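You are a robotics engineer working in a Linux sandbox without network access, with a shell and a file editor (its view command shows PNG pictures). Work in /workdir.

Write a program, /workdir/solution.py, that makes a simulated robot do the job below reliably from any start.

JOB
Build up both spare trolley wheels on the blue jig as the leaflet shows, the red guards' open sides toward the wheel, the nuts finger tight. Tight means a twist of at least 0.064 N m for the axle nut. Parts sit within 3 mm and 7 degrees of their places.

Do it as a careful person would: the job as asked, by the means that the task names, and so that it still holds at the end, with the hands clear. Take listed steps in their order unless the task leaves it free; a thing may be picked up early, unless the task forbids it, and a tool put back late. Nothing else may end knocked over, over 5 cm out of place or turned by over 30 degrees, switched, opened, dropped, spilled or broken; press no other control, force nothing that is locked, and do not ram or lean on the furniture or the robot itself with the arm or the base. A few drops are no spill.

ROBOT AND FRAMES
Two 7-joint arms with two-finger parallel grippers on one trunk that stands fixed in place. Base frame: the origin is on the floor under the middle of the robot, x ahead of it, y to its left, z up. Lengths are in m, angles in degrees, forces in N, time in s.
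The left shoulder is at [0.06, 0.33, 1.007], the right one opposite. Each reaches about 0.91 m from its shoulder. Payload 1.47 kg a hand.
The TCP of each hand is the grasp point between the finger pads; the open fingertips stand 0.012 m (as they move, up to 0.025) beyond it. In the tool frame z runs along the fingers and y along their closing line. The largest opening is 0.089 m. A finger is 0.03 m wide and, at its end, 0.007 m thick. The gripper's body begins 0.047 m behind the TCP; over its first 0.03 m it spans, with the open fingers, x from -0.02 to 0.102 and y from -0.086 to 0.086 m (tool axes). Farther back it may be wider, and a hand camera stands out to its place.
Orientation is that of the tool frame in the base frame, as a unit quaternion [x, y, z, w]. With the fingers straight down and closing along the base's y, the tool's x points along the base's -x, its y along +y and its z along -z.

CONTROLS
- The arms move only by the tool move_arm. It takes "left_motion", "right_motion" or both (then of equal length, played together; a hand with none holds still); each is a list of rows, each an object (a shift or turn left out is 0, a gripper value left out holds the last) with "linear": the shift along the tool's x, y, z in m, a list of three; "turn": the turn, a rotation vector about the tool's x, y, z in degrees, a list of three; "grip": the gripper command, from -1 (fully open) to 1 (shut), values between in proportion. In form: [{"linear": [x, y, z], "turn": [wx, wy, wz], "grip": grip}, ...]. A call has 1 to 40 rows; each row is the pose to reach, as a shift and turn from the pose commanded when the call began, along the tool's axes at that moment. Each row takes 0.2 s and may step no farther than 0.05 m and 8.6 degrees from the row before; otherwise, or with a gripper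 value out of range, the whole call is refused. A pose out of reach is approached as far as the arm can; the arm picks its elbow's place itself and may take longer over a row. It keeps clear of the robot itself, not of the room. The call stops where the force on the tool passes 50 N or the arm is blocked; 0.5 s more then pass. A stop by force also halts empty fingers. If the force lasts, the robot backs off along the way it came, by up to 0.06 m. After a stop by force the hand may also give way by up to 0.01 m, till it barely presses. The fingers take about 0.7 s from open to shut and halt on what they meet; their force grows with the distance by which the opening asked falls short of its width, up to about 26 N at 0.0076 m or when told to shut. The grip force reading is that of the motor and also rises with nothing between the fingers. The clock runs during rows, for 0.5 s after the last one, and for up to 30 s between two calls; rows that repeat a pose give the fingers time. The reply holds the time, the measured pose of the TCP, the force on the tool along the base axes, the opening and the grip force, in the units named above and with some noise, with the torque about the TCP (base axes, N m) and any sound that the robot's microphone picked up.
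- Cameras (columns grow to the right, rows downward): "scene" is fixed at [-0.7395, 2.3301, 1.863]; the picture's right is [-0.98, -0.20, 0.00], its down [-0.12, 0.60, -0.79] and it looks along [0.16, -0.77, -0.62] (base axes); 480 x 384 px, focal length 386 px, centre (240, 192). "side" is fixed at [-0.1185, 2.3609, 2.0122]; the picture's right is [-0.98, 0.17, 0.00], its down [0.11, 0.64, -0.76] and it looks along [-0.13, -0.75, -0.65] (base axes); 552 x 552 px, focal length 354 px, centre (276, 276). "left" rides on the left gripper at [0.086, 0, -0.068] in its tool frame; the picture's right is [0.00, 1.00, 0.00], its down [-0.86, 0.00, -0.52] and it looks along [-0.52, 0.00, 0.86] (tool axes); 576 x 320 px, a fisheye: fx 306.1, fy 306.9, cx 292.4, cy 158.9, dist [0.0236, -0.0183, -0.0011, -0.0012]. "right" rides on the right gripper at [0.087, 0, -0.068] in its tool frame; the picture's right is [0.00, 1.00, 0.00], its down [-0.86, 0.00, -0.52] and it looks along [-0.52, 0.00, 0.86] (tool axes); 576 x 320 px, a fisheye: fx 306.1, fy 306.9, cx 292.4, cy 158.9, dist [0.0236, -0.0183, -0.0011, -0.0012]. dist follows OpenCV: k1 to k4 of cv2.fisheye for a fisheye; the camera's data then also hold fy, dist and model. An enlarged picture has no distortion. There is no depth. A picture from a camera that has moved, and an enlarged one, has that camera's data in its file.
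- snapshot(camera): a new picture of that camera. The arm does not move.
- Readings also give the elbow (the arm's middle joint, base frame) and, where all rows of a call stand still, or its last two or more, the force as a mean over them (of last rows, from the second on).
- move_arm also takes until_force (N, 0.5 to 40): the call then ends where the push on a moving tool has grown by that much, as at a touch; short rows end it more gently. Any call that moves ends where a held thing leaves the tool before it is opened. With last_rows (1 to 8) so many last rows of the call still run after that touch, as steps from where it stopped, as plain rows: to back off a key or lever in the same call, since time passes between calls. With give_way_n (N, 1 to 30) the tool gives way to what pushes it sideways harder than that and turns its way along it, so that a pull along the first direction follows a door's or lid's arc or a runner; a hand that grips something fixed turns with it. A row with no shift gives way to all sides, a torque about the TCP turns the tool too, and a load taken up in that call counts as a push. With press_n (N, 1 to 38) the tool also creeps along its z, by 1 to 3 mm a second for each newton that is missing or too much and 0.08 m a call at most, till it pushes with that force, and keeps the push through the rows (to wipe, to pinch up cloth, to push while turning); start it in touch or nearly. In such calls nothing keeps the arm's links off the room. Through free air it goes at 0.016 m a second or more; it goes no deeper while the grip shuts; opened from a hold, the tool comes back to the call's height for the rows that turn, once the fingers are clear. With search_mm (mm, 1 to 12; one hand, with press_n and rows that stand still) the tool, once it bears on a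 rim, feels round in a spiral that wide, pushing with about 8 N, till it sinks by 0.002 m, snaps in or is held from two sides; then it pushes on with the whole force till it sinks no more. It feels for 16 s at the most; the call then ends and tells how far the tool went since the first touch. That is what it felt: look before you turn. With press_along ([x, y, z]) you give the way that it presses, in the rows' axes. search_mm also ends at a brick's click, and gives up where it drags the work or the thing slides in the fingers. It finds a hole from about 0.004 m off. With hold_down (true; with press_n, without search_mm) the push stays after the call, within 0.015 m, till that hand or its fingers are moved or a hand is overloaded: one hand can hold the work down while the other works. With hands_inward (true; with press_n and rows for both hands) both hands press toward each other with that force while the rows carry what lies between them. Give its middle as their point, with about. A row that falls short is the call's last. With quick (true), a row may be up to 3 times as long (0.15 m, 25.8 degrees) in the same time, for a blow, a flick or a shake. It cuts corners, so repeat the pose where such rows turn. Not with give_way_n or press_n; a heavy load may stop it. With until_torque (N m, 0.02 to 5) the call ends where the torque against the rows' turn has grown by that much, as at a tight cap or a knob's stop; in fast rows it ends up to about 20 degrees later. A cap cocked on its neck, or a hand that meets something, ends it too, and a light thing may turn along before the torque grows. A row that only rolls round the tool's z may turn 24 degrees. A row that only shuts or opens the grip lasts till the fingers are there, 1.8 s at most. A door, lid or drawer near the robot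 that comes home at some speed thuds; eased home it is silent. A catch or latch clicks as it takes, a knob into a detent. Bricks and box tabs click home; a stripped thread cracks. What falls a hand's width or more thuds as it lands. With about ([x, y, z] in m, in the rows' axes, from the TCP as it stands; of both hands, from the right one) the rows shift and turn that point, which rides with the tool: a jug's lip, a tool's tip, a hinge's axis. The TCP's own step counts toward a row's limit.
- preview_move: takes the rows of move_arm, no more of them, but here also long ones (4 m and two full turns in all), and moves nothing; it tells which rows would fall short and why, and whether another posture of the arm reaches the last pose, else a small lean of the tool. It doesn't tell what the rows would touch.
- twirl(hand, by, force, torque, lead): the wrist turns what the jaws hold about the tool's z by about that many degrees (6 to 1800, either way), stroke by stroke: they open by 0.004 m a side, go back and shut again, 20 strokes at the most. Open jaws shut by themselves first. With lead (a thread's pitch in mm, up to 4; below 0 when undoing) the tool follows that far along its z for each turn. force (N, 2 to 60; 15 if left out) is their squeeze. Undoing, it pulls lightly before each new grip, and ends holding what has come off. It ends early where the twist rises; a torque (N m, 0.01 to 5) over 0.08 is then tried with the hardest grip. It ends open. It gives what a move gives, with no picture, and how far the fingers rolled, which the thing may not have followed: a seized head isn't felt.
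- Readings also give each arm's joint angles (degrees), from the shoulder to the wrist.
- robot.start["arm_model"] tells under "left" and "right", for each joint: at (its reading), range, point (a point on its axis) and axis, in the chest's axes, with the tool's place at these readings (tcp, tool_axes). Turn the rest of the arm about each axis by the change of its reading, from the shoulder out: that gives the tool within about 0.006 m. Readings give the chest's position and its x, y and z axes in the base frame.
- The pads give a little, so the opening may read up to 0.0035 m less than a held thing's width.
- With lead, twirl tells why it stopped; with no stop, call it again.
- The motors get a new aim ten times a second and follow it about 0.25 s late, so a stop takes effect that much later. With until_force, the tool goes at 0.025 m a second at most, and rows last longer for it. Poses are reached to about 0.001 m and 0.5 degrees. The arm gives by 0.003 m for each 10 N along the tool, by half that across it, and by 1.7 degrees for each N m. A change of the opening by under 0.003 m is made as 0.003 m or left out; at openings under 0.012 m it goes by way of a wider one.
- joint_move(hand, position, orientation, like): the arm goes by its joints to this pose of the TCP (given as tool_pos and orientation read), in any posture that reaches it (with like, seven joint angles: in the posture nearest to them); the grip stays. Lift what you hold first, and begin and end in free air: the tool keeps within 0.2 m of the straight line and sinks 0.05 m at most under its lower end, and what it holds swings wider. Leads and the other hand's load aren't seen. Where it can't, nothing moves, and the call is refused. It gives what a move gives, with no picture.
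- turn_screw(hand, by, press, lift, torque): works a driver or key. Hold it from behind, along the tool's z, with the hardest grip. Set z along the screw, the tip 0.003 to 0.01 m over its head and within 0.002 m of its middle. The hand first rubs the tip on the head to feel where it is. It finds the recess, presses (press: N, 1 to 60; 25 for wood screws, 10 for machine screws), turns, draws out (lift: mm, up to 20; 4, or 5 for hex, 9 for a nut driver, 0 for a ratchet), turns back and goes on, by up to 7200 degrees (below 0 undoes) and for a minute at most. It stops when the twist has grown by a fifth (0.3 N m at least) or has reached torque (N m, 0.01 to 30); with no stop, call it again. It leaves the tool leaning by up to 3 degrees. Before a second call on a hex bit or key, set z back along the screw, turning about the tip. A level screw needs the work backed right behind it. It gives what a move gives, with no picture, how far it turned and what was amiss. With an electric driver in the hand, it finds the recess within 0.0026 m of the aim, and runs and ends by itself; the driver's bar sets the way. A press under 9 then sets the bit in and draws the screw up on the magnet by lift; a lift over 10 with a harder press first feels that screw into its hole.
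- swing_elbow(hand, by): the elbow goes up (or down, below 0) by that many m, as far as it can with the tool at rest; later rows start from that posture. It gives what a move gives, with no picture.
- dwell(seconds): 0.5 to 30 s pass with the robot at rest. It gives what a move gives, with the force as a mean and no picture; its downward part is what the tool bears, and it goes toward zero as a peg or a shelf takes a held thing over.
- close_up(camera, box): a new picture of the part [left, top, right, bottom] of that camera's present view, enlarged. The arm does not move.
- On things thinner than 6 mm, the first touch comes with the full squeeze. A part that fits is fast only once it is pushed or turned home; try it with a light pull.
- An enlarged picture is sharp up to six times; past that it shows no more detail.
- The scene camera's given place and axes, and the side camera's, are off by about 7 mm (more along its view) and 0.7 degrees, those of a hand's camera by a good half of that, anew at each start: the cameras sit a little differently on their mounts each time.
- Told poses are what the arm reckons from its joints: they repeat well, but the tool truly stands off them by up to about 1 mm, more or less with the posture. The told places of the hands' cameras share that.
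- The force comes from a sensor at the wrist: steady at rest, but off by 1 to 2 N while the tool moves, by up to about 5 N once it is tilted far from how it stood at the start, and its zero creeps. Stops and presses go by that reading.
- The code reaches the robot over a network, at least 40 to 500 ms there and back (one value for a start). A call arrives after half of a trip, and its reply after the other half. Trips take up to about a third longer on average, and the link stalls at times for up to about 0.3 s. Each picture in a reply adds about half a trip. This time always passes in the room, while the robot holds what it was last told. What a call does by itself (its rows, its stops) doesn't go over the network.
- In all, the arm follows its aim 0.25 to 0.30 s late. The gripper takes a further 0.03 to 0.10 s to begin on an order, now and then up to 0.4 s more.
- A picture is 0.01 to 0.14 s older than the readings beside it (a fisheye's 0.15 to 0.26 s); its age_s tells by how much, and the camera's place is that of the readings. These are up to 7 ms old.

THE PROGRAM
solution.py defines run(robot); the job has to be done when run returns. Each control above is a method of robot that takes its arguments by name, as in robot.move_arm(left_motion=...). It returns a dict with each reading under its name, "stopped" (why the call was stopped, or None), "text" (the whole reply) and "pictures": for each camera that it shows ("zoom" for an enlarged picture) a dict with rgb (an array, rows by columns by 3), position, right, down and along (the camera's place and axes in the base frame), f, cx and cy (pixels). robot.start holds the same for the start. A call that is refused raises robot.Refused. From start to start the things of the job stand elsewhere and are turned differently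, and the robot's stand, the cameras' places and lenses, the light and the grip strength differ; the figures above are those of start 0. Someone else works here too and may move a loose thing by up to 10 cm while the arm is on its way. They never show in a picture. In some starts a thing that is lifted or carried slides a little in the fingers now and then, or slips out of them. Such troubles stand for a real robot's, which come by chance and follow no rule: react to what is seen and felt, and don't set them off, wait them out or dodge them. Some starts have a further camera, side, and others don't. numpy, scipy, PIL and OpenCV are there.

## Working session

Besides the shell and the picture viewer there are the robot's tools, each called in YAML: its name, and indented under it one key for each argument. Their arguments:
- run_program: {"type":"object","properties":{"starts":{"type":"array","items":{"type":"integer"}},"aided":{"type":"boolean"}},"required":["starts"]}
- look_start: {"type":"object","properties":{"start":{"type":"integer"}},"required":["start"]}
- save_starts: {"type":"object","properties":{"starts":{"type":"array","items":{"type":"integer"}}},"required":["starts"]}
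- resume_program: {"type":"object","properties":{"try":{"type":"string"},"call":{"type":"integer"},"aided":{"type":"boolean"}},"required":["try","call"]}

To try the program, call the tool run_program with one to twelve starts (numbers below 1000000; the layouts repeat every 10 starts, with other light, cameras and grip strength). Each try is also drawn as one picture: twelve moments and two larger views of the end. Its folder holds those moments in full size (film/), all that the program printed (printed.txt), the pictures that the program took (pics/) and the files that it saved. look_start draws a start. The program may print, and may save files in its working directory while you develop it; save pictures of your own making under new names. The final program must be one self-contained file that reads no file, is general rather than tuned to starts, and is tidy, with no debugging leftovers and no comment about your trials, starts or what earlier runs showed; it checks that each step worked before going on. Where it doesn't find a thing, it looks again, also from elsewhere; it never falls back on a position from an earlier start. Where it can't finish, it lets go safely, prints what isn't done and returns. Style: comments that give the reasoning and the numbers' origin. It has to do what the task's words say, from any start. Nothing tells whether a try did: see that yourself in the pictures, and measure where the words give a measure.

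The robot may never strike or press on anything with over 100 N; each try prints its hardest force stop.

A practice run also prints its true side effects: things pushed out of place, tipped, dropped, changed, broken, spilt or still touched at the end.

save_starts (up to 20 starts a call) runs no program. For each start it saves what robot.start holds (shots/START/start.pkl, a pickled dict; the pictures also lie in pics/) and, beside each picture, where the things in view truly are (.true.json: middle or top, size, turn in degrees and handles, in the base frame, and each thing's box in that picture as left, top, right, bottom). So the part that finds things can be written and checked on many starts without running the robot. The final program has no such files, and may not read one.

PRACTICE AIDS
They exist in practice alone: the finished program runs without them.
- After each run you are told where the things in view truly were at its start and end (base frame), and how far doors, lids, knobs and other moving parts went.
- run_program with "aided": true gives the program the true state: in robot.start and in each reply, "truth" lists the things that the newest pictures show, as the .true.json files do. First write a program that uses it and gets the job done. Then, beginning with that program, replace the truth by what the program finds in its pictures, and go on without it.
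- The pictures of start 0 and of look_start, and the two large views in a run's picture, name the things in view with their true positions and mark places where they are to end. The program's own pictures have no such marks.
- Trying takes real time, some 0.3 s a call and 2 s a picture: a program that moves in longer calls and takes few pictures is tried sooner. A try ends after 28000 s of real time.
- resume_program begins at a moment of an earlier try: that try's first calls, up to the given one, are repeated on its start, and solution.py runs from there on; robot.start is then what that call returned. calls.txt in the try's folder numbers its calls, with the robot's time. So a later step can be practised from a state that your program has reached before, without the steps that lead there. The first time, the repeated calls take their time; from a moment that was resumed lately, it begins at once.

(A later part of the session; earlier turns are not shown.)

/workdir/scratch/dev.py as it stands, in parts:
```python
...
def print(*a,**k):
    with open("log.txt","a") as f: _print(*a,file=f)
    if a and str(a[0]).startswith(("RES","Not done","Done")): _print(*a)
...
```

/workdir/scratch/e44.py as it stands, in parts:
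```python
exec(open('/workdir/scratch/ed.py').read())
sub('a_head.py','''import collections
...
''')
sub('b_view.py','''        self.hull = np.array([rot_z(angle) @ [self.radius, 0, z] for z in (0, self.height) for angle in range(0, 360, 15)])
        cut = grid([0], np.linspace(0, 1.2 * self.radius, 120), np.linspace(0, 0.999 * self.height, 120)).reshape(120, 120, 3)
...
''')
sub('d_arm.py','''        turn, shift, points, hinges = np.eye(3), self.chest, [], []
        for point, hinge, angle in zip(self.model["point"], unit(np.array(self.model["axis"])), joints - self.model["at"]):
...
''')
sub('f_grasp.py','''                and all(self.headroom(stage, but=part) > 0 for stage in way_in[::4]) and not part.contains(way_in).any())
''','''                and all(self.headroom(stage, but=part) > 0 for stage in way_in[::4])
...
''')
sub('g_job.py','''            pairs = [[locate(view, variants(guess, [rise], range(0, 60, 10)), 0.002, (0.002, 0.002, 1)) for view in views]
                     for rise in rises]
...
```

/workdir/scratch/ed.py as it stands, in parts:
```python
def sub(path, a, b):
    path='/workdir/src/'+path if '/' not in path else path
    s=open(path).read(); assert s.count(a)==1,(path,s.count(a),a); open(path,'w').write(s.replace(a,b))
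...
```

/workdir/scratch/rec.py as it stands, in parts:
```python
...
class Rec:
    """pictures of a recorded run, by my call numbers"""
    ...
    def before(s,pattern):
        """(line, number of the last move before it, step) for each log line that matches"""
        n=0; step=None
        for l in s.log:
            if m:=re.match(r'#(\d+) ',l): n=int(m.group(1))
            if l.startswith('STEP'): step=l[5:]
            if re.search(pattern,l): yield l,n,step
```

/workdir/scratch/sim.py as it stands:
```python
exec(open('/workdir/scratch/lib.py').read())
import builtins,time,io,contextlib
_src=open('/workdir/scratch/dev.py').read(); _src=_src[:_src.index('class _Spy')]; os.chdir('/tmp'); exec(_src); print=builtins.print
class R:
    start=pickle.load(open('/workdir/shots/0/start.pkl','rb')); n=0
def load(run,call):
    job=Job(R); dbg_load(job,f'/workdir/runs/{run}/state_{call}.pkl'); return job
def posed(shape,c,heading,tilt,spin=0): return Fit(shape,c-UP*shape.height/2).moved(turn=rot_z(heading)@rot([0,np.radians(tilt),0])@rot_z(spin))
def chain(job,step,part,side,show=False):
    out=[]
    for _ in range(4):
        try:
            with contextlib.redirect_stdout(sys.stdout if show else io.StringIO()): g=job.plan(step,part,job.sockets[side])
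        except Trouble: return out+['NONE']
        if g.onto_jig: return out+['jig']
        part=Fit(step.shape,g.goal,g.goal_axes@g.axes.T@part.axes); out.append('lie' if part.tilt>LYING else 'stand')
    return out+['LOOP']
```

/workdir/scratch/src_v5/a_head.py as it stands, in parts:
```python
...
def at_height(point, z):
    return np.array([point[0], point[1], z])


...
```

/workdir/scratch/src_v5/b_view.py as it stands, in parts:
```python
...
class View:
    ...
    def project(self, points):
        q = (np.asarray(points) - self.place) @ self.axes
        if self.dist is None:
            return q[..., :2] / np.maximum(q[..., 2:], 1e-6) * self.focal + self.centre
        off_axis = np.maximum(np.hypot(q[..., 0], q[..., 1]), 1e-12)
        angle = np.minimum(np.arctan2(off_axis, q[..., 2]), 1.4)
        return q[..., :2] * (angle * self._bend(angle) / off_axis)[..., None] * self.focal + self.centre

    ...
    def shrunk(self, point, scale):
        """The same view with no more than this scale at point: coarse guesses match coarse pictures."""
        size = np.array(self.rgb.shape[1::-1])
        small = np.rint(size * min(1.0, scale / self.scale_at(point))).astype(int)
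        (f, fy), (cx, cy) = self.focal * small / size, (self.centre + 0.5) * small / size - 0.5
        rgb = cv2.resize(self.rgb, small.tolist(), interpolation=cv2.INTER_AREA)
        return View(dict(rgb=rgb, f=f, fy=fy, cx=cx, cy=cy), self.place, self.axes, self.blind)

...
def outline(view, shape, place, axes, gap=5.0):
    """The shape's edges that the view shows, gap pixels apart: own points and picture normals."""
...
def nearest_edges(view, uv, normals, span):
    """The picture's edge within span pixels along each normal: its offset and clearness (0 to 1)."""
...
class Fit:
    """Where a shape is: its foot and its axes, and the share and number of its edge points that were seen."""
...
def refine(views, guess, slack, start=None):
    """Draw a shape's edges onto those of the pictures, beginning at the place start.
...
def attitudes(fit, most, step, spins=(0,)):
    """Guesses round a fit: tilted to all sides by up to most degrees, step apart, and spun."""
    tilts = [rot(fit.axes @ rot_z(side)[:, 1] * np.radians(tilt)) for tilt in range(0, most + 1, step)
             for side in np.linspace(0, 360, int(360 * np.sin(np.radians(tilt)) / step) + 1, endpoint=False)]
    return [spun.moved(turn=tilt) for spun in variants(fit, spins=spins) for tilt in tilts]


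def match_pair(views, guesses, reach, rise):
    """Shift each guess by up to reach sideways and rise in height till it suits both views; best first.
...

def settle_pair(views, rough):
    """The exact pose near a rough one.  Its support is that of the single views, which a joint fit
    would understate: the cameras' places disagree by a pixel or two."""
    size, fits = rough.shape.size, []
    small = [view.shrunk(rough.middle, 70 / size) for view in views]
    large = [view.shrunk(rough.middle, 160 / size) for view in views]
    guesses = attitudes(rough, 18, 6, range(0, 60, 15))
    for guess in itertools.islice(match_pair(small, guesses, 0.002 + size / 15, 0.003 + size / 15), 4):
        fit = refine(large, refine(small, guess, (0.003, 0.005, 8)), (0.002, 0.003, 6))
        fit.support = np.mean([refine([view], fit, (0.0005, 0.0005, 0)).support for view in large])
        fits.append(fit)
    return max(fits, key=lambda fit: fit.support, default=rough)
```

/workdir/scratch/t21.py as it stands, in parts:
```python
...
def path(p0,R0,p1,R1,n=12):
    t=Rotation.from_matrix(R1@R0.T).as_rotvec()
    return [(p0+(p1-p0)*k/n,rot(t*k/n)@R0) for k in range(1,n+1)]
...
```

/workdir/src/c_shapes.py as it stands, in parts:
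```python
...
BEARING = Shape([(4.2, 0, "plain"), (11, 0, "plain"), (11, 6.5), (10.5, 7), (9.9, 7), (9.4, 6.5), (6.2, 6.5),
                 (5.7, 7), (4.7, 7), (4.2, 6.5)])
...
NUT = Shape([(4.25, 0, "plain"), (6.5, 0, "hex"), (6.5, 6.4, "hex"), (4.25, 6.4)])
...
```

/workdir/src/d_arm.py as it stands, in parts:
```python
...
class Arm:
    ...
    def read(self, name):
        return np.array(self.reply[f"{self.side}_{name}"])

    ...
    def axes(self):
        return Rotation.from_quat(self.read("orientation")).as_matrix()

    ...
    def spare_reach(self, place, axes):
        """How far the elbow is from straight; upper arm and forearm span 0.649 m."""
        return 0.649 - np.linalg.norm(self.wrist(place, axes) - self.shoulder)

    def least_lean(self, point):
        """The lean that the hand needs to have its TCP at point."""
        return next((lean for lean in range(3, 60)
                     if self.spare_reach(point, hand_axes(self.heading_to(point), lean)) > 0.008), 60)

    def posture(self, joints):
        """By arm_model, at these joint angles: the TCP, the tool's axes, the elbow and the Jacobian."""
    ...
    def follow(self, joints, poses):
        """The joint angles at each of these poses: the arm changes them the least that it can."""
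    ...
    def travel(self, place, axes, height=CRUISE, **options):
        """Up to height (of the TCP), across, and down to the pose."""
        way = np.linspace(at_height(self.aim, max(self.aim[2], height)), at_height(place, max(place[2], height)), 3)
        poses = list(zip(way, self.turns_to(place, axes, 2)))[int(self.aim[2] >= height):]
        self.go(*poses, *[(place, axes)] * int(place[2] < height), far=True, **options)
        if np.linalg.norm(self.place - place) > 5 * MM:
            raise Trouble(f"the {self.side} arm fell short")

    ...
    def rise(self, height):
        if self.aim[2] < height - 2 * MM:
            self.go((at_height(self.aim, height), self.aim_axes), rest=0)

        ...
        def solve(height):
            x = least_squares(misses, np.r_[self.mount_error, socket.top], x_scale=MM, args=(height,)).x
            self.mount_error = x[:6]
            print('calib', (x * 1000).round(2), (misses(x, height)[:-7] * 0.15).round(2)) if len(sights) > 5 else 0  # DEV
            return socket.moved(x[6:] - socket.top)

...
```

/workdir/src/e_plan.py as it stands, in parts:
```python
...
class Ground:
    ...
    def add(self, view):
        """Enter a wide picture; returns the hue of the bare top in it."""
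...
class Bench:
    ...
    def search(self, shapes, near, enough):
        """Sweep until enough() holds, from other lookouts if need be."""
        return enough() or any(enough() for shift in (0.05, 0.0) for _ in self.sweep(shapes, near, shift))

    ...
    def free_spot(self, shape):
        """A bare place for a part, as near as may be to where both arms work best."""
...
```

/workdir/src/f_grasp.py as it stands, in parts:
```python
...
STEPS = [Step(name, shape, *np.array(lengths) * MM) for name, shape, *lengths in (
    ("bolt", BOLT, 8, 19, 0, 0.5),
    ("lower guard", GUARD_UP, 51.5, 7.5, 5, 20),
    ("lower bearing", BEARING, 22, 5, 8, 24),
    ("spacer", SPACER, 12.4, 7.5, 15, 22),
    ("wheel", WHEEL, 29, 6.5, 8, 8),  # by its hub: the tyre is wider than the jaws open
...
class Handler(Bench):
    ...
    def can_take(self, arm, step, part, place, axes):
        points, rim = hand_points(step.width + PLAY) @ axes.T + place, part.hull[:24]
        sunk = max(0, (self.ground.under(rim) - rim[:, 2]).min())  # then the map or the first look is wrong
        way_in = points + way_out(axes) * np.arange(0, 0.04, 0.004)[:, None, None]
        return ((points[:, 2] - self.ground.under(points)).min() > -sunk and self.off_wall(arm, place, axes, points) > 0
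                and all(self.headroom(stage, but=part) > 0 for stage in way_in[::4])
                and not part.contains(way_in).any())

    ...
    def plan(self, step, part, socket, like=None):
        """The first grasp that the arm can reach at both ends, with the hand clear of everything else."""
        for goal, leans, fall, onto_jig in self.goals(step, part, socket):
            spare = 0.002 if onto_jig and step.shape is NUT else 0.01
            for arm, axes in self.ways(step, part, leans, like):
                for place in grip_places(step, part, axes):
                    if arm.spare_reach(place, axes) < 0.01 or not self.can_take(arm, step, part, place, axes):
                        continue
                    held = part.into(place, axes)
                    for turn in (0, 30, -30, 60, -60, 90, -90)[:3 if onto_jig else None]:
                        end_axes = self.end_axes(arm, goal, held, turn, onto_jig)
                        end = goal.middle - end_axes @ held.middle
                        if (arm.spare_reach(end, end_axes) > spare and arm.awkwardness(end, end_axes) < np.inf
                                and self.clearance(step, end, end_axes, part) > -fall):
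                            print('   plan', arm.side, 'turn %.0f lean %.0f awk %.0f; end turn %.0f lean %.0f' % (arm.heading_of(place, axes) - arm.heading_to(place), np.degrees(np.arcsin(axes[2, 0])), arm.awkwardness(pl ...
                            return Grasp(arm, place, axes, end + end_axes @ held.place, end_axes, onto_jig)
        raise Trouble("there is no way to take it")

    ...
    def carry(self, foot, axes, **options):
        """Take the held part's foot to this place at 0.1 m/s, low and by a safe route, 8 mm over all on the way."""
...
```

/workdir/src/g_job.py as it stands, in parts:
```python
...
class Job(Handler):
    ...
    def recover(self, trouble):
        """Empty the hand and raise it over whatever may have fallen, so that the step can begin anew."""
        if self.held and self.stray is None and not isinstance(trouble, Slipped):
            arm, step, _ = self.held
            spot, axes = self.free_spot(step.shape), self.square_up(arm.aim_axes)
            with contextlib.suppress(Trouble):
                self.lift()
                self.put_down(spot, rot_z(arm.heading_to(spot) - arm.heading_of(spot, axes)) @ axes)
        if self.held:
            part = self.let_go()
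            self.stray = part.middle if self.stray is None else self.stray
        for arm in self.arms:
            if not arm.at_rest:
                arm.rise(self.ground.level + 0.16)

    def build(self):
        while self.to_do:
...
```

View /workdir/runs/031_start102/film.png

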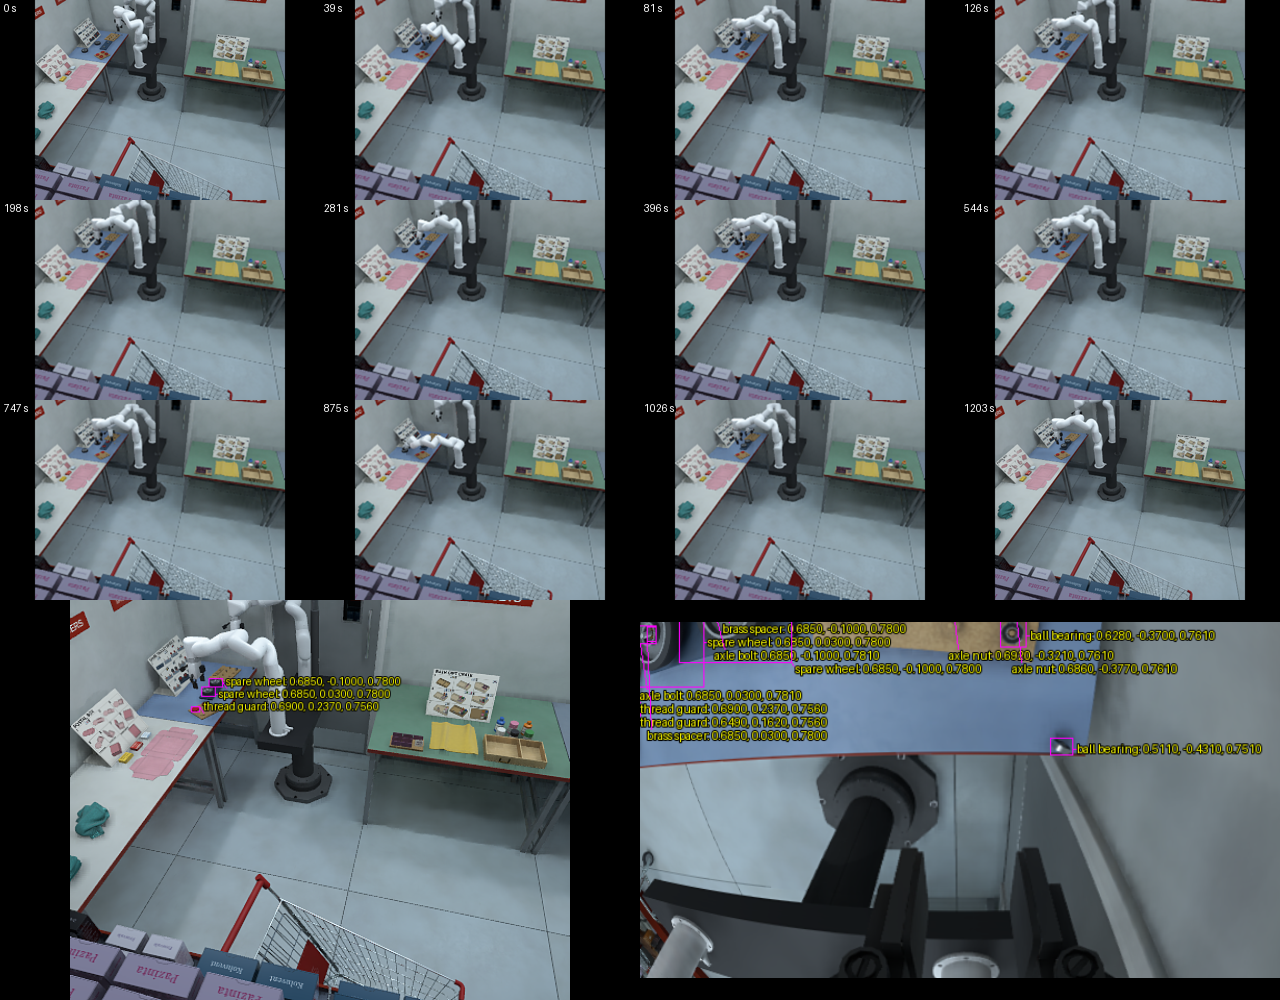

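```bash
cd /workdir; ls runs/031_start102/d12[4-7]* runs/031_start102/ground.png; sed -n 1,12p scratch/mont2.py; python3 scratch/mont2.py /tmp/m.png 3 400 runs/031_start102/d126* runs/031_start102/d127* runs/031_start102/ground.png; grep -n "wall" runs/031_start102/log.txt | head -2; grep -h "fit hunt" runs/02[67]_*/log.txt runs/031*/log.txt | awk '{for(i=1;i<=NF;i++) if($i=="sup") s=$(i+1); print $3,s}' | sort | awk '{a[$1]=a[$1]" "$2} END{for(k in a) print k,a[k]}'
```

```text
runs/031_start102/d124_hunt.jpg
runs/031_start102/d125_tile.jpg
runs/031_start102/d126_tile.jpg
runs/031_start102/d127_hunt.jpg
runs/031_start102/ground.png
import sys,cv2,numpy as np,glob,os
out,cols,sz=sys.argv[1],int(sys.argv[2]),int(sys.argv[3]); fs=sys.argv[4:]
ims=[]
for f in fs:
    a=cv2.imread(f); s=sz/max(a.shape[:2]); a=cv2.resize(a,None,fx=s,fy=s,interpolation=cv2.INTER_AREA)
    cv2.putText(a,os.path.basename(f)[:-4][:28],(4,14),0,0.45,(0,255,255),1); ims.append(a)
H=max(i.shape[0] for i in ims)
ims=[cv2.copyMakeBorder(i,0,H-i.shape[0],0,sz-i.shape[1],0) for i in ims]
while len(ims)%cols: ims.append(np.zeros_like(ims[0]))
cv2.imwrite(out,np.vstack([np.hstack(ims[i:i+cols]) for i in range(0,len(ims),cols)]))
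109:wall -0.506 level 0.7393505440186353
WHEEL  0.66 0.66 0.67 0.67 0.67 0.67 0.67 0.67 0.68 0.70 0.70 0.70 0.71
NUT  0.76 0.80 0.80 0.80
GUARD_DOWN  0.72 0.72 0.73 0.73 0.73 0.73 0.73 0.74 0.74
BEARING  0.18 0.19 0.25 0.25 0.28 0.48 0.52 0.63 0.67 0.68 0.73 0.73 0.74 0.76
BOLT  0.40 0.42 0.44 0.45 0.58 0.60 0.62 0.62 0.62 0.63 0.63 0.63 0.63 0.63 0.63 0.65 0.67 0.71 0.72 0.72 0.72 0.73 0.74 0.75
GUARD_UP  0.81
SPACER  0.37 0.38 0.41 0.42 0.43 0.46 0.48 0.49 0.50 0.50 0.52 0.53 0.54 0.56 0.62 0.68 0.75 0.77
```

View /tmp/m.png

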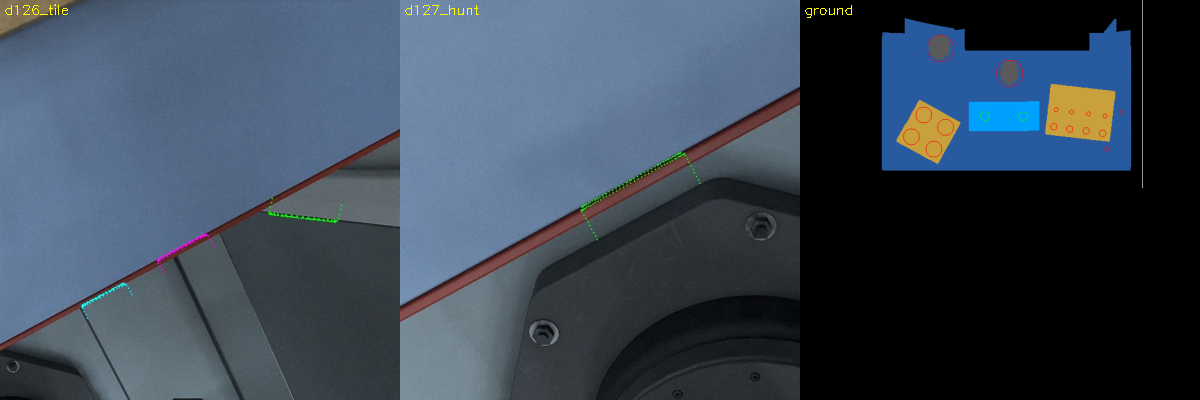

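```bash
cd /workdir; cat scratch/rec.py; sed -n '432p' runs/031_start102/calls.txt | cut -c1-300; cat > scratch/t41.py <<'E'
exec(open('/workdir/scratch/sim.py').read())
job=load('031_start102',351); arm=job.right
J0=np.array([10,4,-10,103,1,72,-1.]); J1=np.array([-31,29,57,156,47,-47,-35.])
p0,a0,e0,_=arm.posture(J0); p1,a1,e1,_=arm.posture(J1); print(p0,e0,p1,e1, arm.spare_reach(p1,a1))
class Rb:
    pass
arm.aim,arm.aim_axes=p0,a0
arm.reply=dict(arm.reply); arm.reply['right_joint angles']=J0
got=[]
arm.tuck_elbow=lambda poses: got.append(poses); arm.play=lambda *a,**k: None
try: arm.travel(p1,a1,0.85)
except Trouble: pass
for j,(p,a) in zip(arm.follow(J0,got[0]),got[0]): print(p.round(3),j.round(),arm.posture(j)[2].round(3),round(arm.spare_reach(p,a),3))
E
python3 scratch/t41.py; grep -h "^#.* right" runs/02[67]_*/log.txt runs/031*/log.txt | sed -E 's/.*J \[([^]]*)\].*E(-?[0-9.]+).*/\1 \2/' | awk '{j=int($4/5)*5; n[j]++; if(!(j in m)||$8<m[j]) m[j]=$8} END{for(k in n) print k,n[k],m[k]}' | sort -n | tail -12
```

```text
exec(open('/workdir/scratch/sim.py').read())
class Rec:
    """pictures of a recorded run, by my call numbers"""
    def __init__(s,run):
        s.run=run; s.dir='/workdir/runs/'+run; s.log=open(s.dir+'/log.txt').read().split('\n')
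        s.moves={int(m.group(1)):l for l in s.log if (m:=re.match(r'#(\d+) ',l))}
        pics=[f for f in sorted(glob.glob(s.dir+'/pics/*.png'),key=lambda f:int(os.path.basename(f).split('_')[0])) if not os.path.basename(f).startswith('000')]
        gaps=[n for n in range(1,max(s.moves)+3) if n not in s.moves]
        s.pic=dict(zip(gaps,pics)); s.states=sorted(int(f.split('_')[-1][:-4]) for f in glob.glob(s.dir+'/state_*.pkl'))
        s.job=load(run,s.states[0]) if s.states else None
    def side(s,n): return s.moves[max(k for k in s.moves if k<n)].split()[3]
    def view(s,n):
        p=loadpic(s.pic[n]); arm=getattr(s.job,s.side(n)) if s.job else None
        C,R=told(p); X=arm.mount_error if arm else np.zeros(6)
        return View(p,C+R@X[:3],R@rot(X[3:]),(),arm.blue if arm else 0)
    def before(s,pattern):
        """(line, number of the last move before it, step) for each log line that matches"""
        n=0; step=None
        for l in s.log:
            if m:=re.match(r'#(\d+) ',l): n=int(m.group(1))
            if l.startswith('STEP'): step=l[5:]
            if re.search(pattern,l): yield l,n,step
432 1188.1 s move_arm
[ 0.5631719  -0.32584312  1.02458027] [ 0.13253835 -0.32656677  1.29558174] [ 0.48865291 -0.25217845  0.79460077] [ 0.22588759 -0.37841004  1.24929107] 0.4156993539891258
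[ 0.554 -0.317  1.003] [ 11.  -1.  -9. 114.  -0.  62.   1.] [ 0.108 -0.33   1.301] 0.191
[ 0.545 -0.307  0.981] [ 12.  -5.  -9. 123.  -1.  51.   3.] [ 0.087 -0.333  1.303] 0.231
[ 0.535 -0.298  0.959] [ 12.  -8.  -8. 132.  -3.  41.   6.] [ 0.071 -0.335  1.304] 0.27
[ 0.526 -0.289  0.937] [ 12. -10.  -7. 140.  -5.  30.   9.] [ 0.061 -0.336  1.305] 0.308
[ 0.517 -0.28   0.915] [ 11. -11.  -5. 147. -10.  19.  14.] [ 0.057 -0.335  1.305] 0.344
[ 0.507 -0.271  0.894] [  5. -10.   0. 153. -20.   8.  25.] [ 0.062 -0.33   1.305] 0.376
[ 0.498 -0.261  0.872] [-34.  -8.  34. 155. -52.  -4.  55.] [ 0.079 -0.307  1.303] 0.404
[ 0.489 -0.252  0.85 ] [-127.   -4.  132.  166.  -59.   -4.   59.] [ 0.125 -0.308  1.297] 0.425
[ 0.489 -0.252  0.822] [ -86.   -5.   94.  140. -156.    3.  169.] [ 0.11  -0.298  1.299] 0.422
[ 0.489 -0.252  0.795] [-148.   -9.  158.  141. -156.    8.  166.] [ 0.151 -0.297  1.288] 0.416
95 389 -0.348
100 1466 -0.390
105 179 -0.349
110 377 -0.409
115 189 -0.343
120 189 -0.404
125 92 -0.367
130 38 -0.384
135 15 -0.336
140 7 -0.341
155 5 -0.386
160 2 -0.282
```

```bash
cd /workdir; for d in runs/027_* runs/031_*; do w=$(grep -m1 "^wall" $d/log.txt | cut -d' ' -f2); grep -h "^#.* right" $d/log.txt | sed -E 's/.*J \[([^]]*)\].*E(-?[0-9.]+).*/\1 \2/' | awk -v w=$w -v d=$d 'BEGIN{m=9}{if($8-w<m)m=$8-w; if($4>j)j=$4} END{printf "%s %.3f J4 %d; ", substr(d,6), m, j}'; done; echo; cat > scratch/t42.py <<'E'
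exec(open('/workdir/scratch/rec.py').read())
def weakest(view,fit):
    view=view.shrunk(fit.middle,160/fit.shape.size)
    points, normals = outline(view, fit.shape, fit.place, fit.axes)
    clear = nearest_edges(view, view.project(fit.carry(points)), normals, 2)[1]
    s=np.linalg.eigvals(np.linalg.solve(normals.T@normals,(normals.T*clear)@normals)).real
    return s.min()
runs=sorted(os.path.basename(d) for d in glob.glob('/workdir/runs/02[67]_*')+glob.glob('/workdir/runs/031_*'))
for run in runs:
    if 'fit hunt' not in open(f'/workdir/runs/{run}/log.txt').read(): continue
    r=Rec(run); seen=set()
    for l,n,step in r.before('fit hunt'):
        name=l.split()[2]
        if name in('BOLT','WHEEL') or r.job is None: continue
        pl=np.array(list(map(float,re.search(r'\[(.*?)\]',l).group(1).split())))/1000; key=tuple((pl*100).round())
        if key in seen or float(l.split('sup ')[1].split()[0])<0.4: continue
        seen.add(key); shape=globals()[name]
        try: views=[r.view(n-1),r.view(n+1)]
        except Exception as e: print(run,n,'?',e); continue
        tilt=float(l.split('tilt ')[1].split()[0])
        g=Fit(shape,pl); guesses=attitudes(g,90 if tilt>8 else 0,15,(0,20,40) if shape is NUT else (0,))
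        small=[v.shrunk(pl,44/shape.size) for v in views]
        fits=[settle_pair(views,x) for x in itertools.islice(match_pair(small,guesses,0.008,0.008),3)]
        f=max(fits,key=lambda f:f.support)
        print(run,name,(pl*1000).round(),'tilt',tilt,'sup',l.split('sup ')[1].split()[0],'| now %.2f tilt %.0f'%(f.support,f.tilt),[round(weakest(v,f),2) for v in views],flush=True)
E
timeout 560 python3 scratch/t42.py
```

```text
027_start80 0.170 J4 126; 027_start81 0.171 J4 123; 027_start82 0.169 J4 126; 027_start83 0.171 J4 121; 027_start85 0.248 J4 128; 027_start86 0.169 J4 134; 027_start87 0.217 J4 128; 027_start88 0.170 J4 121; 027_start89 0.229 J4 127; 027_start95 0.259 J4 128; 027_start96 0.170 J4 132; 027_start97 0.219 J4 130; 031_start100 0.171 J4 126; 031_start101 0.167 J4 144; 031_start102 0.120 J4 161; 031_start103 0.170 J4 120; 031_start104 0.215 J4 133; 031_start105 0.256 J4 127; 031_start106 0.169 J4 132; 031_start107 0.218 J4 129; 031_start108 0.168 J4 120; 031_start109 0.238 J4 120; 031_start110 0.169 J4 126; 031_start111 0.170 J4 123; 
026_start60 BEARING [688.  30. 786.] tilt 0.4 sup 0.52 | now 0.52 tilt 5 [np.float64(0.61), np.float64(0.58)]
026_start60 NUT [ 578. -108.  781.] tilt 0.8 sup 0.76 | now 0.76 tilt 1 [np.float64(0.73), np.float64(0.67)]
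026_start60 NUT [ 544. -126.  781.] tilt 1.7 sup 0.80 | now 0.80 tilt 2 [np.float64(0.72), np.float64(0.84)]
026_start60 NUT [ 546. -125.  781.] tilt 1.8 sup 0.80 | now 0.80 tilt 2 [np.float64(0.74), np.float64(0.84)]
026_start61 SPACER [685.  30. 775.] tilt 0.4 sup 0.54 | now 0.54 tilt 0 [np.float64(0.57), np.float64(0.49)]
026_start61 BEARING [ 641. -112.  748.] tilt 88.1 sup 0.67 | now 0.47 tilt 93 [np.float64(0.03), np.float64(0.03)]
026_start61 BEARING [ 642. -201.  740.] tilt 0.3 sup 0.76 | now 0.76 tilt 0 [np.float64(0.84), np.float64(0.76)]
026_start61 NUT [ 661. -165.  741.] tilt 0.8 sup 0.80 | now 0.80 tilt 1 [np.float64(0.71), np.float64(0.71)]
026_start62 SPACER [687.  30. 775.] tilt 0.4 sup 0.62 | now 0.62 tilt 0 [np.float64(0.56), np.float64(0.34)]
026_start62 GUARD_DOWN [686.  29. 787.] tilt 0.3 sup 0.74 | now 0.73 tilt 0 [np.float64(0.82), np.float64(0.81)]
026_start68 SPACER [684.  30. 775.] tilt 0.3 sup 0.41 | now 0.43 tilt 2 [np.float64(0.55), np.float64(0.35)]
026_start68 SPACER [684.  30. 786.] tilt 0.3 sup 0.53 | now 0.53 tilt 0 [np.float64(0.73), np.float64(0.38)]
027_start81 SPACER [589. -86. 740.] tilt 0.5 sup 0.75 | now 0.75 tilt 1 [np.float64(0.82), np.float64(0.47)]
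031_start101 GUARD_UP [627.  59. 750.] tilt 23.2 sup 0.81 | now 0.81 tilt 23 [np.float64(0.84), np.float64(0.81)]
031_start101 BEARING [ 576. -396.  755.] tilt 25.1 sup 0.73 | now 0.73 tilt 25 [np.float64(0.59), np.float64(0.82)]
031_start101 BEARING [ 553. -377.  741.] tilt 1.2 sup 0.63 | now 0.63 tilt 1 [np.float64(0.74), np.float64(0.72)]
031_start101 BEARING [ 549. -284.  752.] tilt 89.9 sup 0.68 | now 0.68 tilt 90 [np.float64(0.71), np.float64(0.16)]
031_start102 SPACER [ 685. -289.  751.] tilt 2.7 sup 0.56 | now 0.57 tilt 3 [np.float64(0.74), np.float64(0.54)]
031_start102 SPACER [ 589. -116.  740.] tilt 0.4 sup 0.77 | now 0.78 tilt 0 [np.float64(0.84), np.float64(0.47)]
031_start102 BEARING [ 495. -252.  755.] tilt 108.3 sup 0.48 | now 0.60 tilt 72 [np.float64(0.03), np.float64(0.04)]
031_start108 BEARING [ 609. -130.  740.] tilt 0.4 sup 0.73 | now 0.73 tilt 0 [np.float64(0.83), np.float64(0.77)]
031_start108 BEARING [610. -88. 741.] tilt 0.5 sup 0.74 | now 0.74 tilt 0 [np.float64(0.8), np.float64(0.79)]
```

```bash
cd /workdir; grep -n "fit hunt BEARING\|RES trouble\|truth.*bearing" runs/026_start61/log.txt | sed -n '/slipped/,$p' | head -12 | cut -c1-150; grep "fit hunt BEARING" runs/031_start101/log.txt; a=$(grep -m1 "fit hunt BEARING" runs/026_start61/log.txt | awk '{print $NF}'); python3 scratch/mont2.py /tmp/m.png 4 300 runs/026_start61/${a}_hunt.jpg $(for x in $(grep "fit hunt BEARING" runs/031_start101/log.txt | awk '{print $NF}'); do echo runs/031_start101/${x}_hunt.jpg; done)
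```

```text
633:RES trouble upper bearing right it slipped out of the fingers 389
634:      truth ball bearing [ 0.642 -0.202  0.743] tilt 0 yaw 18.0
648:   fit hunt BEARING [ 649.44 -105.83  794.87] yaw 1.1 tilt 77.4 sup 0.25 d120
658:   fit hunt BEARING [ 641.22 -111.99  748.03] yaw -75.0 tilt 88.1 sup 0.67 d123
682:   fit hunt BEARING [ 641.51 -201.2   740.4 ] yaw -0.0 tilt 0.3 sup 0.76 d129
688:      truth ball bearing [ 0.643 -0.202  0.744] tilt 0 yaw 18.0
690:      truth ball bearing [ 0.643 -0.202  0.758] tilt 0 yaw 18.0
692:      truth ball bearing [ 0.629 -0.061  0.814] tilt 0 yaw 73.0
697:      truth ball bearing [ 0.685 -0.1    0.809] tilt 0 yaw 73.0
700:      truth ball bearing [ 0.686 -0.1    0.792] tilt 0 yaw 73.0
705:      truth ball bearing [ 0.685 -0.1    0.791] tilt 3 yaw 73.0
722:      truth ball bearing [ 0.686 -0.1    0.788] tilt 1 yaw 73.0
   fit hunt BEARING [ 575.94 -396.47  755.36] yaw 1.3 tilt 25.1 sup 0.73 d060
   fit hunt BEARING [ 553.47 -377.37  741.34] yaw 0.1 tilt 1.2 sup 0.63 d062
   fit hunt BEARING [ 549.36 -283.95  752.34] yaw 25.0 tilt 89.9 sup 0.68 d113
```

View /tmp/m.png

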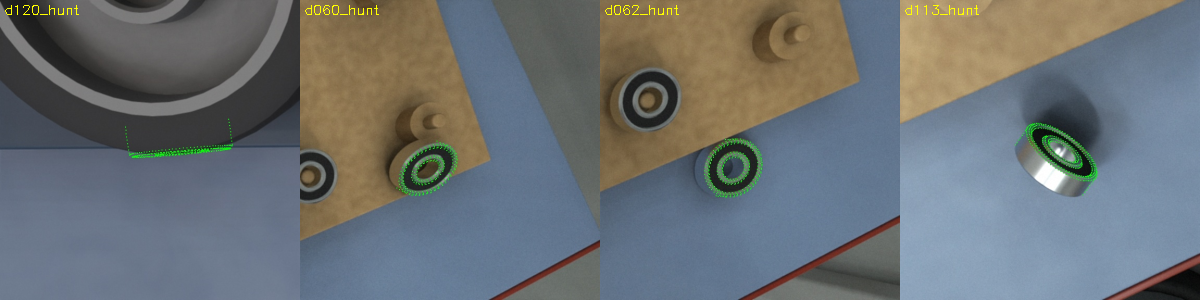

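```bash
cd /workdir; cat > scratch/e45.py <<'E'
exec(open('/workdir/scratch/ed.py').read())
sub('b_view.py','''def settle_pair(views, rough):''','''def weakest_side(view, fit):
    """The share of a fit's edges that the view bears out, in the direction where that is least.

    A flat part seen edge-on is little more than a line, and any long edge bears that out in one direction."""
    points, normals = outline(view, fit.shape, fit.place, fit.axes)
    if len(points) < 12:
        return 0.0
    clear = nearest_edges(view, view.project(fit.carry(points)), normals, 2)[1]
    spread = normals.T @ normals + 1e-3 * np.eye(2)
    return np.linalg.eigvals(np.linalg.solve(spread, (normals.T * clear) @ normals)).real.min()


def settle_pair(views, rough):''')
sub('b_view.py','''        fit.support = np.mean([refine([view], fit, (0.0005, 0.0005, 0)).support for view in large])
''','''        singles = [refine([view], fit, (0.0005, 0.0005, 0)) for view in large]
        fit.support = min(np.mean([single.support for single in singles]), sum(map(weakest_side, large, singles)))
''')
sub('d_arm.py','''    def least_lean(self, point):''','''    def reaches(self, place, axes, spare=0.01):
        """Neither stretched, nor folded by over 145 degrees, where the wrist flips and throws the elbow about."""
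        return spare < self.spare_reach(place, axes) < 0.335

    def least_lean(self, point):''')
sub('f_grasp.py','''if arm.spare_reach(place, axes) < 0.01 or not self.can_take(arm, step, part, place, axes):''','''if not (arm.reaches(place, axes) and self.can_take(arm, step, part, place, axes)):''')
sub('f_grasp.py','''if (arm.spare_reach(end, end_axes) > spare and''','''if (arm.reaches(end, end_axes, spare) and''')
sub('g_job.py','''            if not arm.at_rest:
                arm.rise(self.ground.level + 0.16)
''','''            if not arm.at_rest:
                with contextlib.suppress(Trouble):
                    arm.rise(self.ground.level + 0.16)
''')
E
python3 scratch/e45.py; cat scratch/t30.py; cat > scratch/t43.py <<'E'
exec(open('/workdir/scratch/sim.py').read())
job=load('031_start102',351)
for c in ((0.511,-0.431),(0.51,-0.25),(0.549,-0.284),(0.52,-0.1),(0.52,0.1)):
  for hd in (0,66,90,156,246):
    t=time.time(); f=posed(BEARING,np.array([*c,0.7505]),hd,90)
    if f.axes[0,2]>0: f=posed(BEARING,np.array([*c,0.7505]),hd+180,90)
    print(c,hd,chain(job,STEPS[5],f,'left',c[1]<-0.4),round(time.time()-t,1),flush=True)
E
timeout 500 python3 scratch/t43.py
```

```text
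exec(open('/workdir/scratch/sim.py').read())
job=load('025_start57',140); g=job.ground
job.loose=[p for p in job.loose if p.shape is not BOLT]
print(chain(job,STEPS[0],posed(BOLT,np.array([0.7846,-0.4765,0.7445]),-64,94),'right',True))
rng=np.random.default_rng(0)
for k,hgt,tilt in ((0,0.0052,94),(3,0.0062,90),(7,0.0065,90)):
    step=STEPS[k]; room=room_in(g.top); edge=way_to(ndimage.laplace(g.height)!=0)
    for t in job.loose+job.fixed: room=np.minimum(room,apart(g.points,t.middle)-t.shape.size/2)
    cand=g.points[(room>step.shape.size/2+0.003)&(edge>step.shape.size/2)&(g.points[...,0]<0.86)&(g.points[...,1]<0.25)]
    res=collections.Counter(); t0=time.time(); bad=[]
    for i in range(25):
        c=cand[rng.integers(len(cand))].copy(); c[2]=g.under(c)+hgt; h=rng.uniform(-180,180)
        if k and abs(h)<90: h+=180
        r=' '.join(chain(job,step,posed(step.shape,c,h,tilt),'right')); res[r]+=1
        if not r.endswith('jig'): bad.append((r,c.round(3),round(h)))
    print(step.name,dict(res),'%.1fs each'%((time.time()-t0)/25),bad,flush=True)
   plan right turn 13 lean -0 awk 11; end turn -24 lean -0 lie [18.6  0.  20.2]
   plan right turn -23 lean 56 awk 58; end turn 58 lean -34 stand [-7.9  0.  26.7]
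   plan left turn -0 lean -0 awk 0; end turn 0 lean 0 jig [ 0.   0.  27.7]
(0.511, -0.431) 0 ['lie', 'stand', 'jig'] 1.7
   plan right turn -101 lean 28 awk 51; end turn -143 lean 28 lie [-14.1   0.   20. ]
   plan right turn 38 lean 56 awk 60; end turn 58 lean -34 stand [-7.9  0.  26.7]
   plan left turn -0 lean -0 awk 0; end turn 0 lean -0 jig [ 0.   0.  27.7]
(0.511, -0.431) 66 ['lie', 'stand', 'jig'] 5.3
   plan right turn -77 lean 28 awk 41; end turn -143 lean 28 lie [-15.9   0.   19. ]
   plan right turn 38 lean 56 awk 60; end turn 58 lean -34 stand [-7.9  0.  26.7]
   plan left turn -0 lean 0 awk 0; end turn 0 lean 0 jig [ 0.   0.  27.7]
(0.511, -0.431) 90 ['lie', 'stand', 'jig'] 5.0
   plan right turn -11 lean 8 awk 9; end turn -22 lean 8 lie [-10.7   0.   20.7]
   plan right turn -23 lean 56 awk 58; end turn 58 lean -34 stand [-7.9 -0.  26.7]
   plan left turn -0 lean -0 awk 0; end turn 0 lean -0 jig [ 0.   0.  27.7]
(0.511, -0.431) 156 ['lie', 'stand', 'jig'] 1.6
   plan right turn -101 lean 28 awk 51; end turn -143 lean 28 lie [-14.1   0.   20. ]
   plan right turn 38 lean 56 awk 60; end turn 58 lean -34 stand [-7.9  0.  26.7]
   plan left turn -0 lean -0 awk 0; end turn 0 lean -0 jig [ 0.   0.  27.7]
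(0.511, -0.431) 246 ['lie', 'stand', 'jig'] 5.3
(0.51, -0.25) 0 ['stand', 'jig'] 1.0
(0.51, -0.25) 66 ['lie', 'stand', 'jig'] 6.3
(0.51, -0.25) 90 ['lie', 'lie', 'lie', 'lie', 'LOOP'] 31.9
(0.51, -0.25) 156 ['stand', 'jig'] 1.0
(0.51, -0.25) 246 ['lie', 'stand', 'jig'] 6.6
(0.549, -0.284) 0 ['stand', 'jig'] 1.0
(0.549, -0.284) 66 ['lie', 'stand', 'jig'] 10.8
(0.549, -0.284) 90 ['lie', 'stand', 'jig'] 8.8
(0.549, -0.284) 156 ['stand', 'jig'] 1.0
(0.549, -0.284) 246 ['lie', 'stand', 'jig'] 10.6
(0.52, -0.1) 0 ['stand', 'jig'] 0.9
(0.52, -0.1) 66 ['stand', 'jig'] 4.0
(0.52, -0.1) 90 ['lie', 'lie', 'lie', 'lie', 'LOOP'] 33.2
(0.52, -0.1) 156 ['stand', 'jig'] 1.0
(0.52, -0.1) 246 ['stand', 'jig'] 3.4
(0.52, 0.1) 0 ['stand', 'jig'] 0.8
(0.52, 0.1) 66 ['stand', 'jig'] 0.8
(0.52, 0.1) 90 ['stand', 'jig'] 3.6
(0.52, 0.1) 156 ['stand', 'jig'] 0.8
(0.52, 0.1) 246 ['stand', 'jig'] 0.8
```

```bash
cd /workdir; cat > scratch/t44.py <<'E'
exec(open('/workdir/scratch/sim.py').read())
job=load('031_start102',351); print(job.free_spot(BEARING))
f=posed(BEARING,np.array([0.52,-0.1,0.7505]),270,90)
for _ in range(3):
    g=job.plan(STEPS[5],f,job.sockets['left']); f=Fit(BEARING,g.goal,g.goal_axes@g.axes.T@f.axes); print(f.middle,f.axes[:,2].round(2))
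    if f.tilt<50: break
s=job.free_spot(BEARING)
for hd in range(90,271,15):
    t=time.time(); f=posed(BEARING,at_height(s,0.7505),hd,90); print(hd,end=' '); job.plan(STEPS[5],f,job.sockets['left'])
E
timeout 500 python3 scratch/t44.py; awk '/^#/{print}' runs/031_start101/log.txt | awk '{n=substr($1,2)+0; if(n>=425&&n<=470) print}' | cut -c1-150 | head -30; grep -n "plan.*\(stand\|lie\)" runs/02[67]_*/log.txt runs/031*/log.txt | cut -c1-150
```

```text
[ 0.56       -0.12        0.73935054]
   plan left turn -46 lean 0 awk 5; end turn -47 lean 0 lie [-18.6   0.   20.2]
[ 0.56       -0.12        0.75035054] [-0. -1.  0.]
   plan left turn -47 lean 0 awk 5; end turn -47 lean 0 lie [-18.6   0.   20.2]
[ 0.56       -0.12        0.75035054] [ 0. -1.  0.]
   plan left turn -47 lean 0 awk 5; end turn -47 lean 0 lie [-18.6   0.   20.2]
[ 0.56       -0.12        0.75035054] [-0. -1.  0.]
90    plan left turn -49 lean 62 awk 67; end turn 88 lean -28 stand [-8.9  0.  26. ]
105    plan left turn -34 lean 62 awk 65; end turn 88 lean -28 stand [-8.9  0.  26. ]
120    plan left turn -18 lean 62 awk 64; end turn 88 lean -28 stand [-8.9  0.  26. ]
135    plan left turn -3 lean 62 awk 62; end turn 88 lean -28 stand [-8.9 -0.  26. ]
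150    plan right turn -54 lean 56 awk 61; end turn 58 lean -34 stand [-7.9 -0.  26.7]
165    plan right turn -39 lean 56 awk 60; end turn 58 lean -34 stand [-7.9 -0.  26.7]
180    plan right turn -23 lean 56 awk 58; end turn 58 lean -34 stand [-7.9  0.  26.7]
195    plan right turn -8 lean 56 awk 57; end turn 58 lean -34 stand [-7.9  0.  26.7]
210    plan right turn 7 lean 56 awk 57; end turn 58 lean -34 stand [-7.9  0.  26.7]
225    plan right turn 23 lean 56 awk 58; end turn 58 lean -34 stand [-7.9  0.  26.7]
240    plan right turn 38 lean 56 awk 60; end turn 58 lean -34 stand [-7.9  0.  26.7]
255    plan right turn 53 lean 56 awk 61; end turn 58 lean -34 stand [-7.9  0.  26.7]
270    plan left turn -47 lean 0 awk 5; end turn -47 lean 0 lie [-18.6   0.   20.2]
#425 t1066 move_arm right {'until_force': 6} [0.5607, -0.1229, 0.7672] F [-0.4, 0.3, -0.6] op 0.0317 g 0.0 J [ 26  30  -4 111   3  39  -3] E-0.248 
#426 t1068 move_arm right  [0.5607, -0.1231, 0.7673] F [-0.4, 0.4, -0.3] op 0.022 g 27.8 J [ 26  30  -4 112   3  38  -3] E-0.249 
#427 t1069 move_arm right {'until_force': 15} [0.5607, -0.1232, 0.7816] F [-0.5, 0.3, -0.4] op 0.022 g 28.2 J [ 26  28  -4 112   3  40  -3] E-0.252 
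#428 t1072 move_arm right  [0.6233, -0.1234, 0.8385] F [-0.6, 0.4, -0.6] op 0.022 g 27.5 J [24 33 -4 94  3 54 -2] E-0.252 
#431 t1076 move_arm right  [0.6863, -0.101, 0.8335] F [-0.3, 0.1, -0.5] op 0.022 g 28.0 J [23 47 -4 70  3 63 -2] E-0.237 
#432 t1080 move_arm right {'until_force': 6} [0.6866, -0.1013, 0.8174] F [-0.6, 0.2, -0.2] op 0.022 g 27.7 J [23 48 -4 71  3 61 -2] E-0.236 
#433 t1081 move_arm right  [0.6865, -0.1013, 0.8174] F [-0.3, 0.2, -0.1] op 0.032 g 0.0 J [23 48 -4 71  3 61 -2] E-0.236 
#434 t1082 move_arm right  [0.6859, -0.1012, 0.8502] F [-0.3, 0.3, -0.6] op 0.032 g 0.0 J [22 46 -4 69  3 65 -2] E-0.239 
#435 t1084 move_arm right  [0.6855, -0.1015, 0.8501] F [-0.5, 0.1, -0.5] op 0.0886 g 0.1 J [23 43 -4 75  3 59 -2] E-0.241 
#437 t1086 move_arm right  [0.6324, -0.1216, 0.8495] F [-0.4, 0.2, -0.5] op 0.0886 g 0.0 J [25 32 -6 94  4 51 -3] E-0.251 
#439 t1092 move_arm right  [0.6215, -0.1259, 0.8331] F [-0.3, 0.2, -0.6] op 0.0112 g 0.1 J [25 32 -6 96  4 51 -3] E-0.250 
#441 t1094 move_arm right  [0.6855, -0.102, 0.8331] F [-0.3, 0.1, -0.5] op 0.0112 g 0.1 J [24 46 -6 72  5 61 -2] E-0.235 
#442 t1098 move_arm right {'until_force': 12} [0.6864, -0.1012, 0.817] F [-3.1, -0.7, 8.5] op 0.0112 g 0.1 J [24 47 -6 73  5 59 -2] E-0.234 
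#443 t1100 move_arm right  [0.685, -0.1018, 0.8436] F [0.0, 0.0, -0.8] op 0.0112 g 0.1 J [24 45 -6 72  4 62 -2] E-0.236 
#444 t1101 move_arm right  [0.6859, -0.1019, 0.8505] F [-0.4, 0.1, -0.9] op 0.0112 g 0.0 J [24 45 -6 71  4 63 -2] E-0.237 
#445 t1104 move_arm right  [0.5602, -0.3294, 1.0203] F [-0.4, 0.3, -0.5] op 0.0112 g 0.0 J [ 14   4 -15 103   1  72  -1] E-0.325 
#446 t1105 joint_move right  [0.5602, -0.3303, 1.0203] F [-0.3, 0.2, -0.4] op 0.0112 g 0.1 J [ 14   4 -15 103   1  72  -1] E-0.325 
#447 t1108 move_arm left  [0.6475, 0.2929, 0.8238] F [-0.2, -0.1, 0.1] op 0.0608 g 0.0 J [-11  33  18  97 -13  52   6] E0.354 
#449 t1112 move_arm left  [0.6819, 0.2895, 0.7957] F [-0.3, 0.1, 0.1] op 0.0608 g 0.2 J [-10  42  18  87 -16  53   8] E0.356 
#451 t1116 move_arm left  [0.6824, 0.2893, 0.7866] F [-0.3, 0.1, 0.6] op 0.0608 g 0.1 J [-10  43  18  87 -16  52   8] E0.356 
#452 t1117 move_arm left {'until_force': 6} [0.6824, 0.2892, 0.7773] F [-0.3, 0.1, 0.5] op 0.0608 g 0.1 J [-10  44  18  88 -16  51   8] E0.356 
#453 t1119 move_arm left  [0.6821, 0.289, 0.7773] F [-0.2, 0.1, 0.3] op 0.0515 g 27.5 J [-10  44  18  88 -16  51   8] E0.357 
#454 t1120 move_arm left {'until_force': 15} [0.6818, 0.2892, 0.7914] F [-0.3, 0.3, -0.2] op 0.0515 g 27.5 J [-10  43  18  88 -15  52   8] E0.356 
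#455 t1126 move_arm left  [0.6252, 0.0579, 0.836] F [-0.2, 0.3, 0.2] op 0.0515 g 27.6 J [  8  41  24  84 -18  59  10] E0.278 
#458 t1130 move_arm left  [0.6868, 0.0294, 0.8316] F [-0.4, 0.1, 0.2] op 0.0515 g 28.2 J [ 15  58  21  55 -19  71   8] E0.241 
#459 t1133 move_arm left {'until_force': 6} [0.687, 0.0294, 0.8153] F [-0.5, -0.1, 0.3] op 0.0515 g 28.1 J [ 15  58  21  56 -19  69   8] E0.241 
#460 t1135 move_arm left  [0.6869, 0.0293, 0.8152] F [-0.5, 0.2, 0.3] op 0.0608 g 0.1 J [ 15  58  21  56 -19  69   8] E0.241 
#461 t1136 move_arm left  [0.6868, 0.0297, 0.85] F [-0.5, -0.2, 0.2] op 0.0608 g 0.1 J [ 15  56  21  53 -18  73   7] E0.240 
#462 t1138 move_arm left  [0.6867, 0.0298, 0.8504] F [-0.5, 0.1, 0.3] op 0.0889 g 0.1 J [ 14  52  22  61 -19  66   8] E0.250 
#464 t1140 move_arm left  [0.6347, 0.0542, 0.85] F [-0.3, 0.4, 0.1] op 0.0889 g 0.1 J [  6  40  26  85 -19  57  11] E0.282 
runs/026_start61/log.txt:911:   plan right turn -105 lean 11 awk 36; end turn 0 lean 12 stand [-8.2  0.  27. ]
runs/026_start66/log.txt:261:   plan right turn 6 lean 54 awk 55; end turn 58 lean -40 stand [ 1.5 -0.  36.9]
runs/027_start87/log.txt:146:   plan right turn -53 lean 28 awk 33; end turn -143 lean 28 lie [-30.   0.  12.]
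runs/027_start87/log.txt:166:   plan right turn 42 lean 54 awk 58; end turn -88 lean -40 stand [ 0.7  0.  37.5]
runs/027_start96/log.txt:146:   plan right turn -4 lean 16 awk 16; end turn -142 lean 16 lie [-32.1   0.   14.5]
runs/027_start96/log.txt:169:   plan right turn 38 lean 54 awk 58; end turn 58 lean -40 stand [ 0.7  0.  37.5]
runs/027_start97/log.txt:149:   plan right turn -53 lean 28 awk 33; end turn -143 lean 28 lie [-30.   0.  12.]
runs/027_start97/log.txt:169:   plan right turn 38 lean 54 awk 58; end turn -88 lean -40 stand [ 0.7  0.  37.5]
runs/031_start101/log.txt:567:   plan left turn -14 lean 62 awk 68; end turn 88 lean -28 stand [-8.9  0.  26. ]
runs/031_start102/log.txt:593:   plan right turn -10 lean 40 awk 41; end turn 58 lean -32 stand [-9.7  0.  26.5]
runs/031_start107/log.txt:149:   plan right turn -53 lean 28 awk 33; end turn -143 lean 28 lie [-30.  -0.  12.]
runs/031_start107/log.txt:169:   plan right turn 42 lean 54 awk 58; end turn -88 lean -40 stand [ 0.7  0.  37.5]
```

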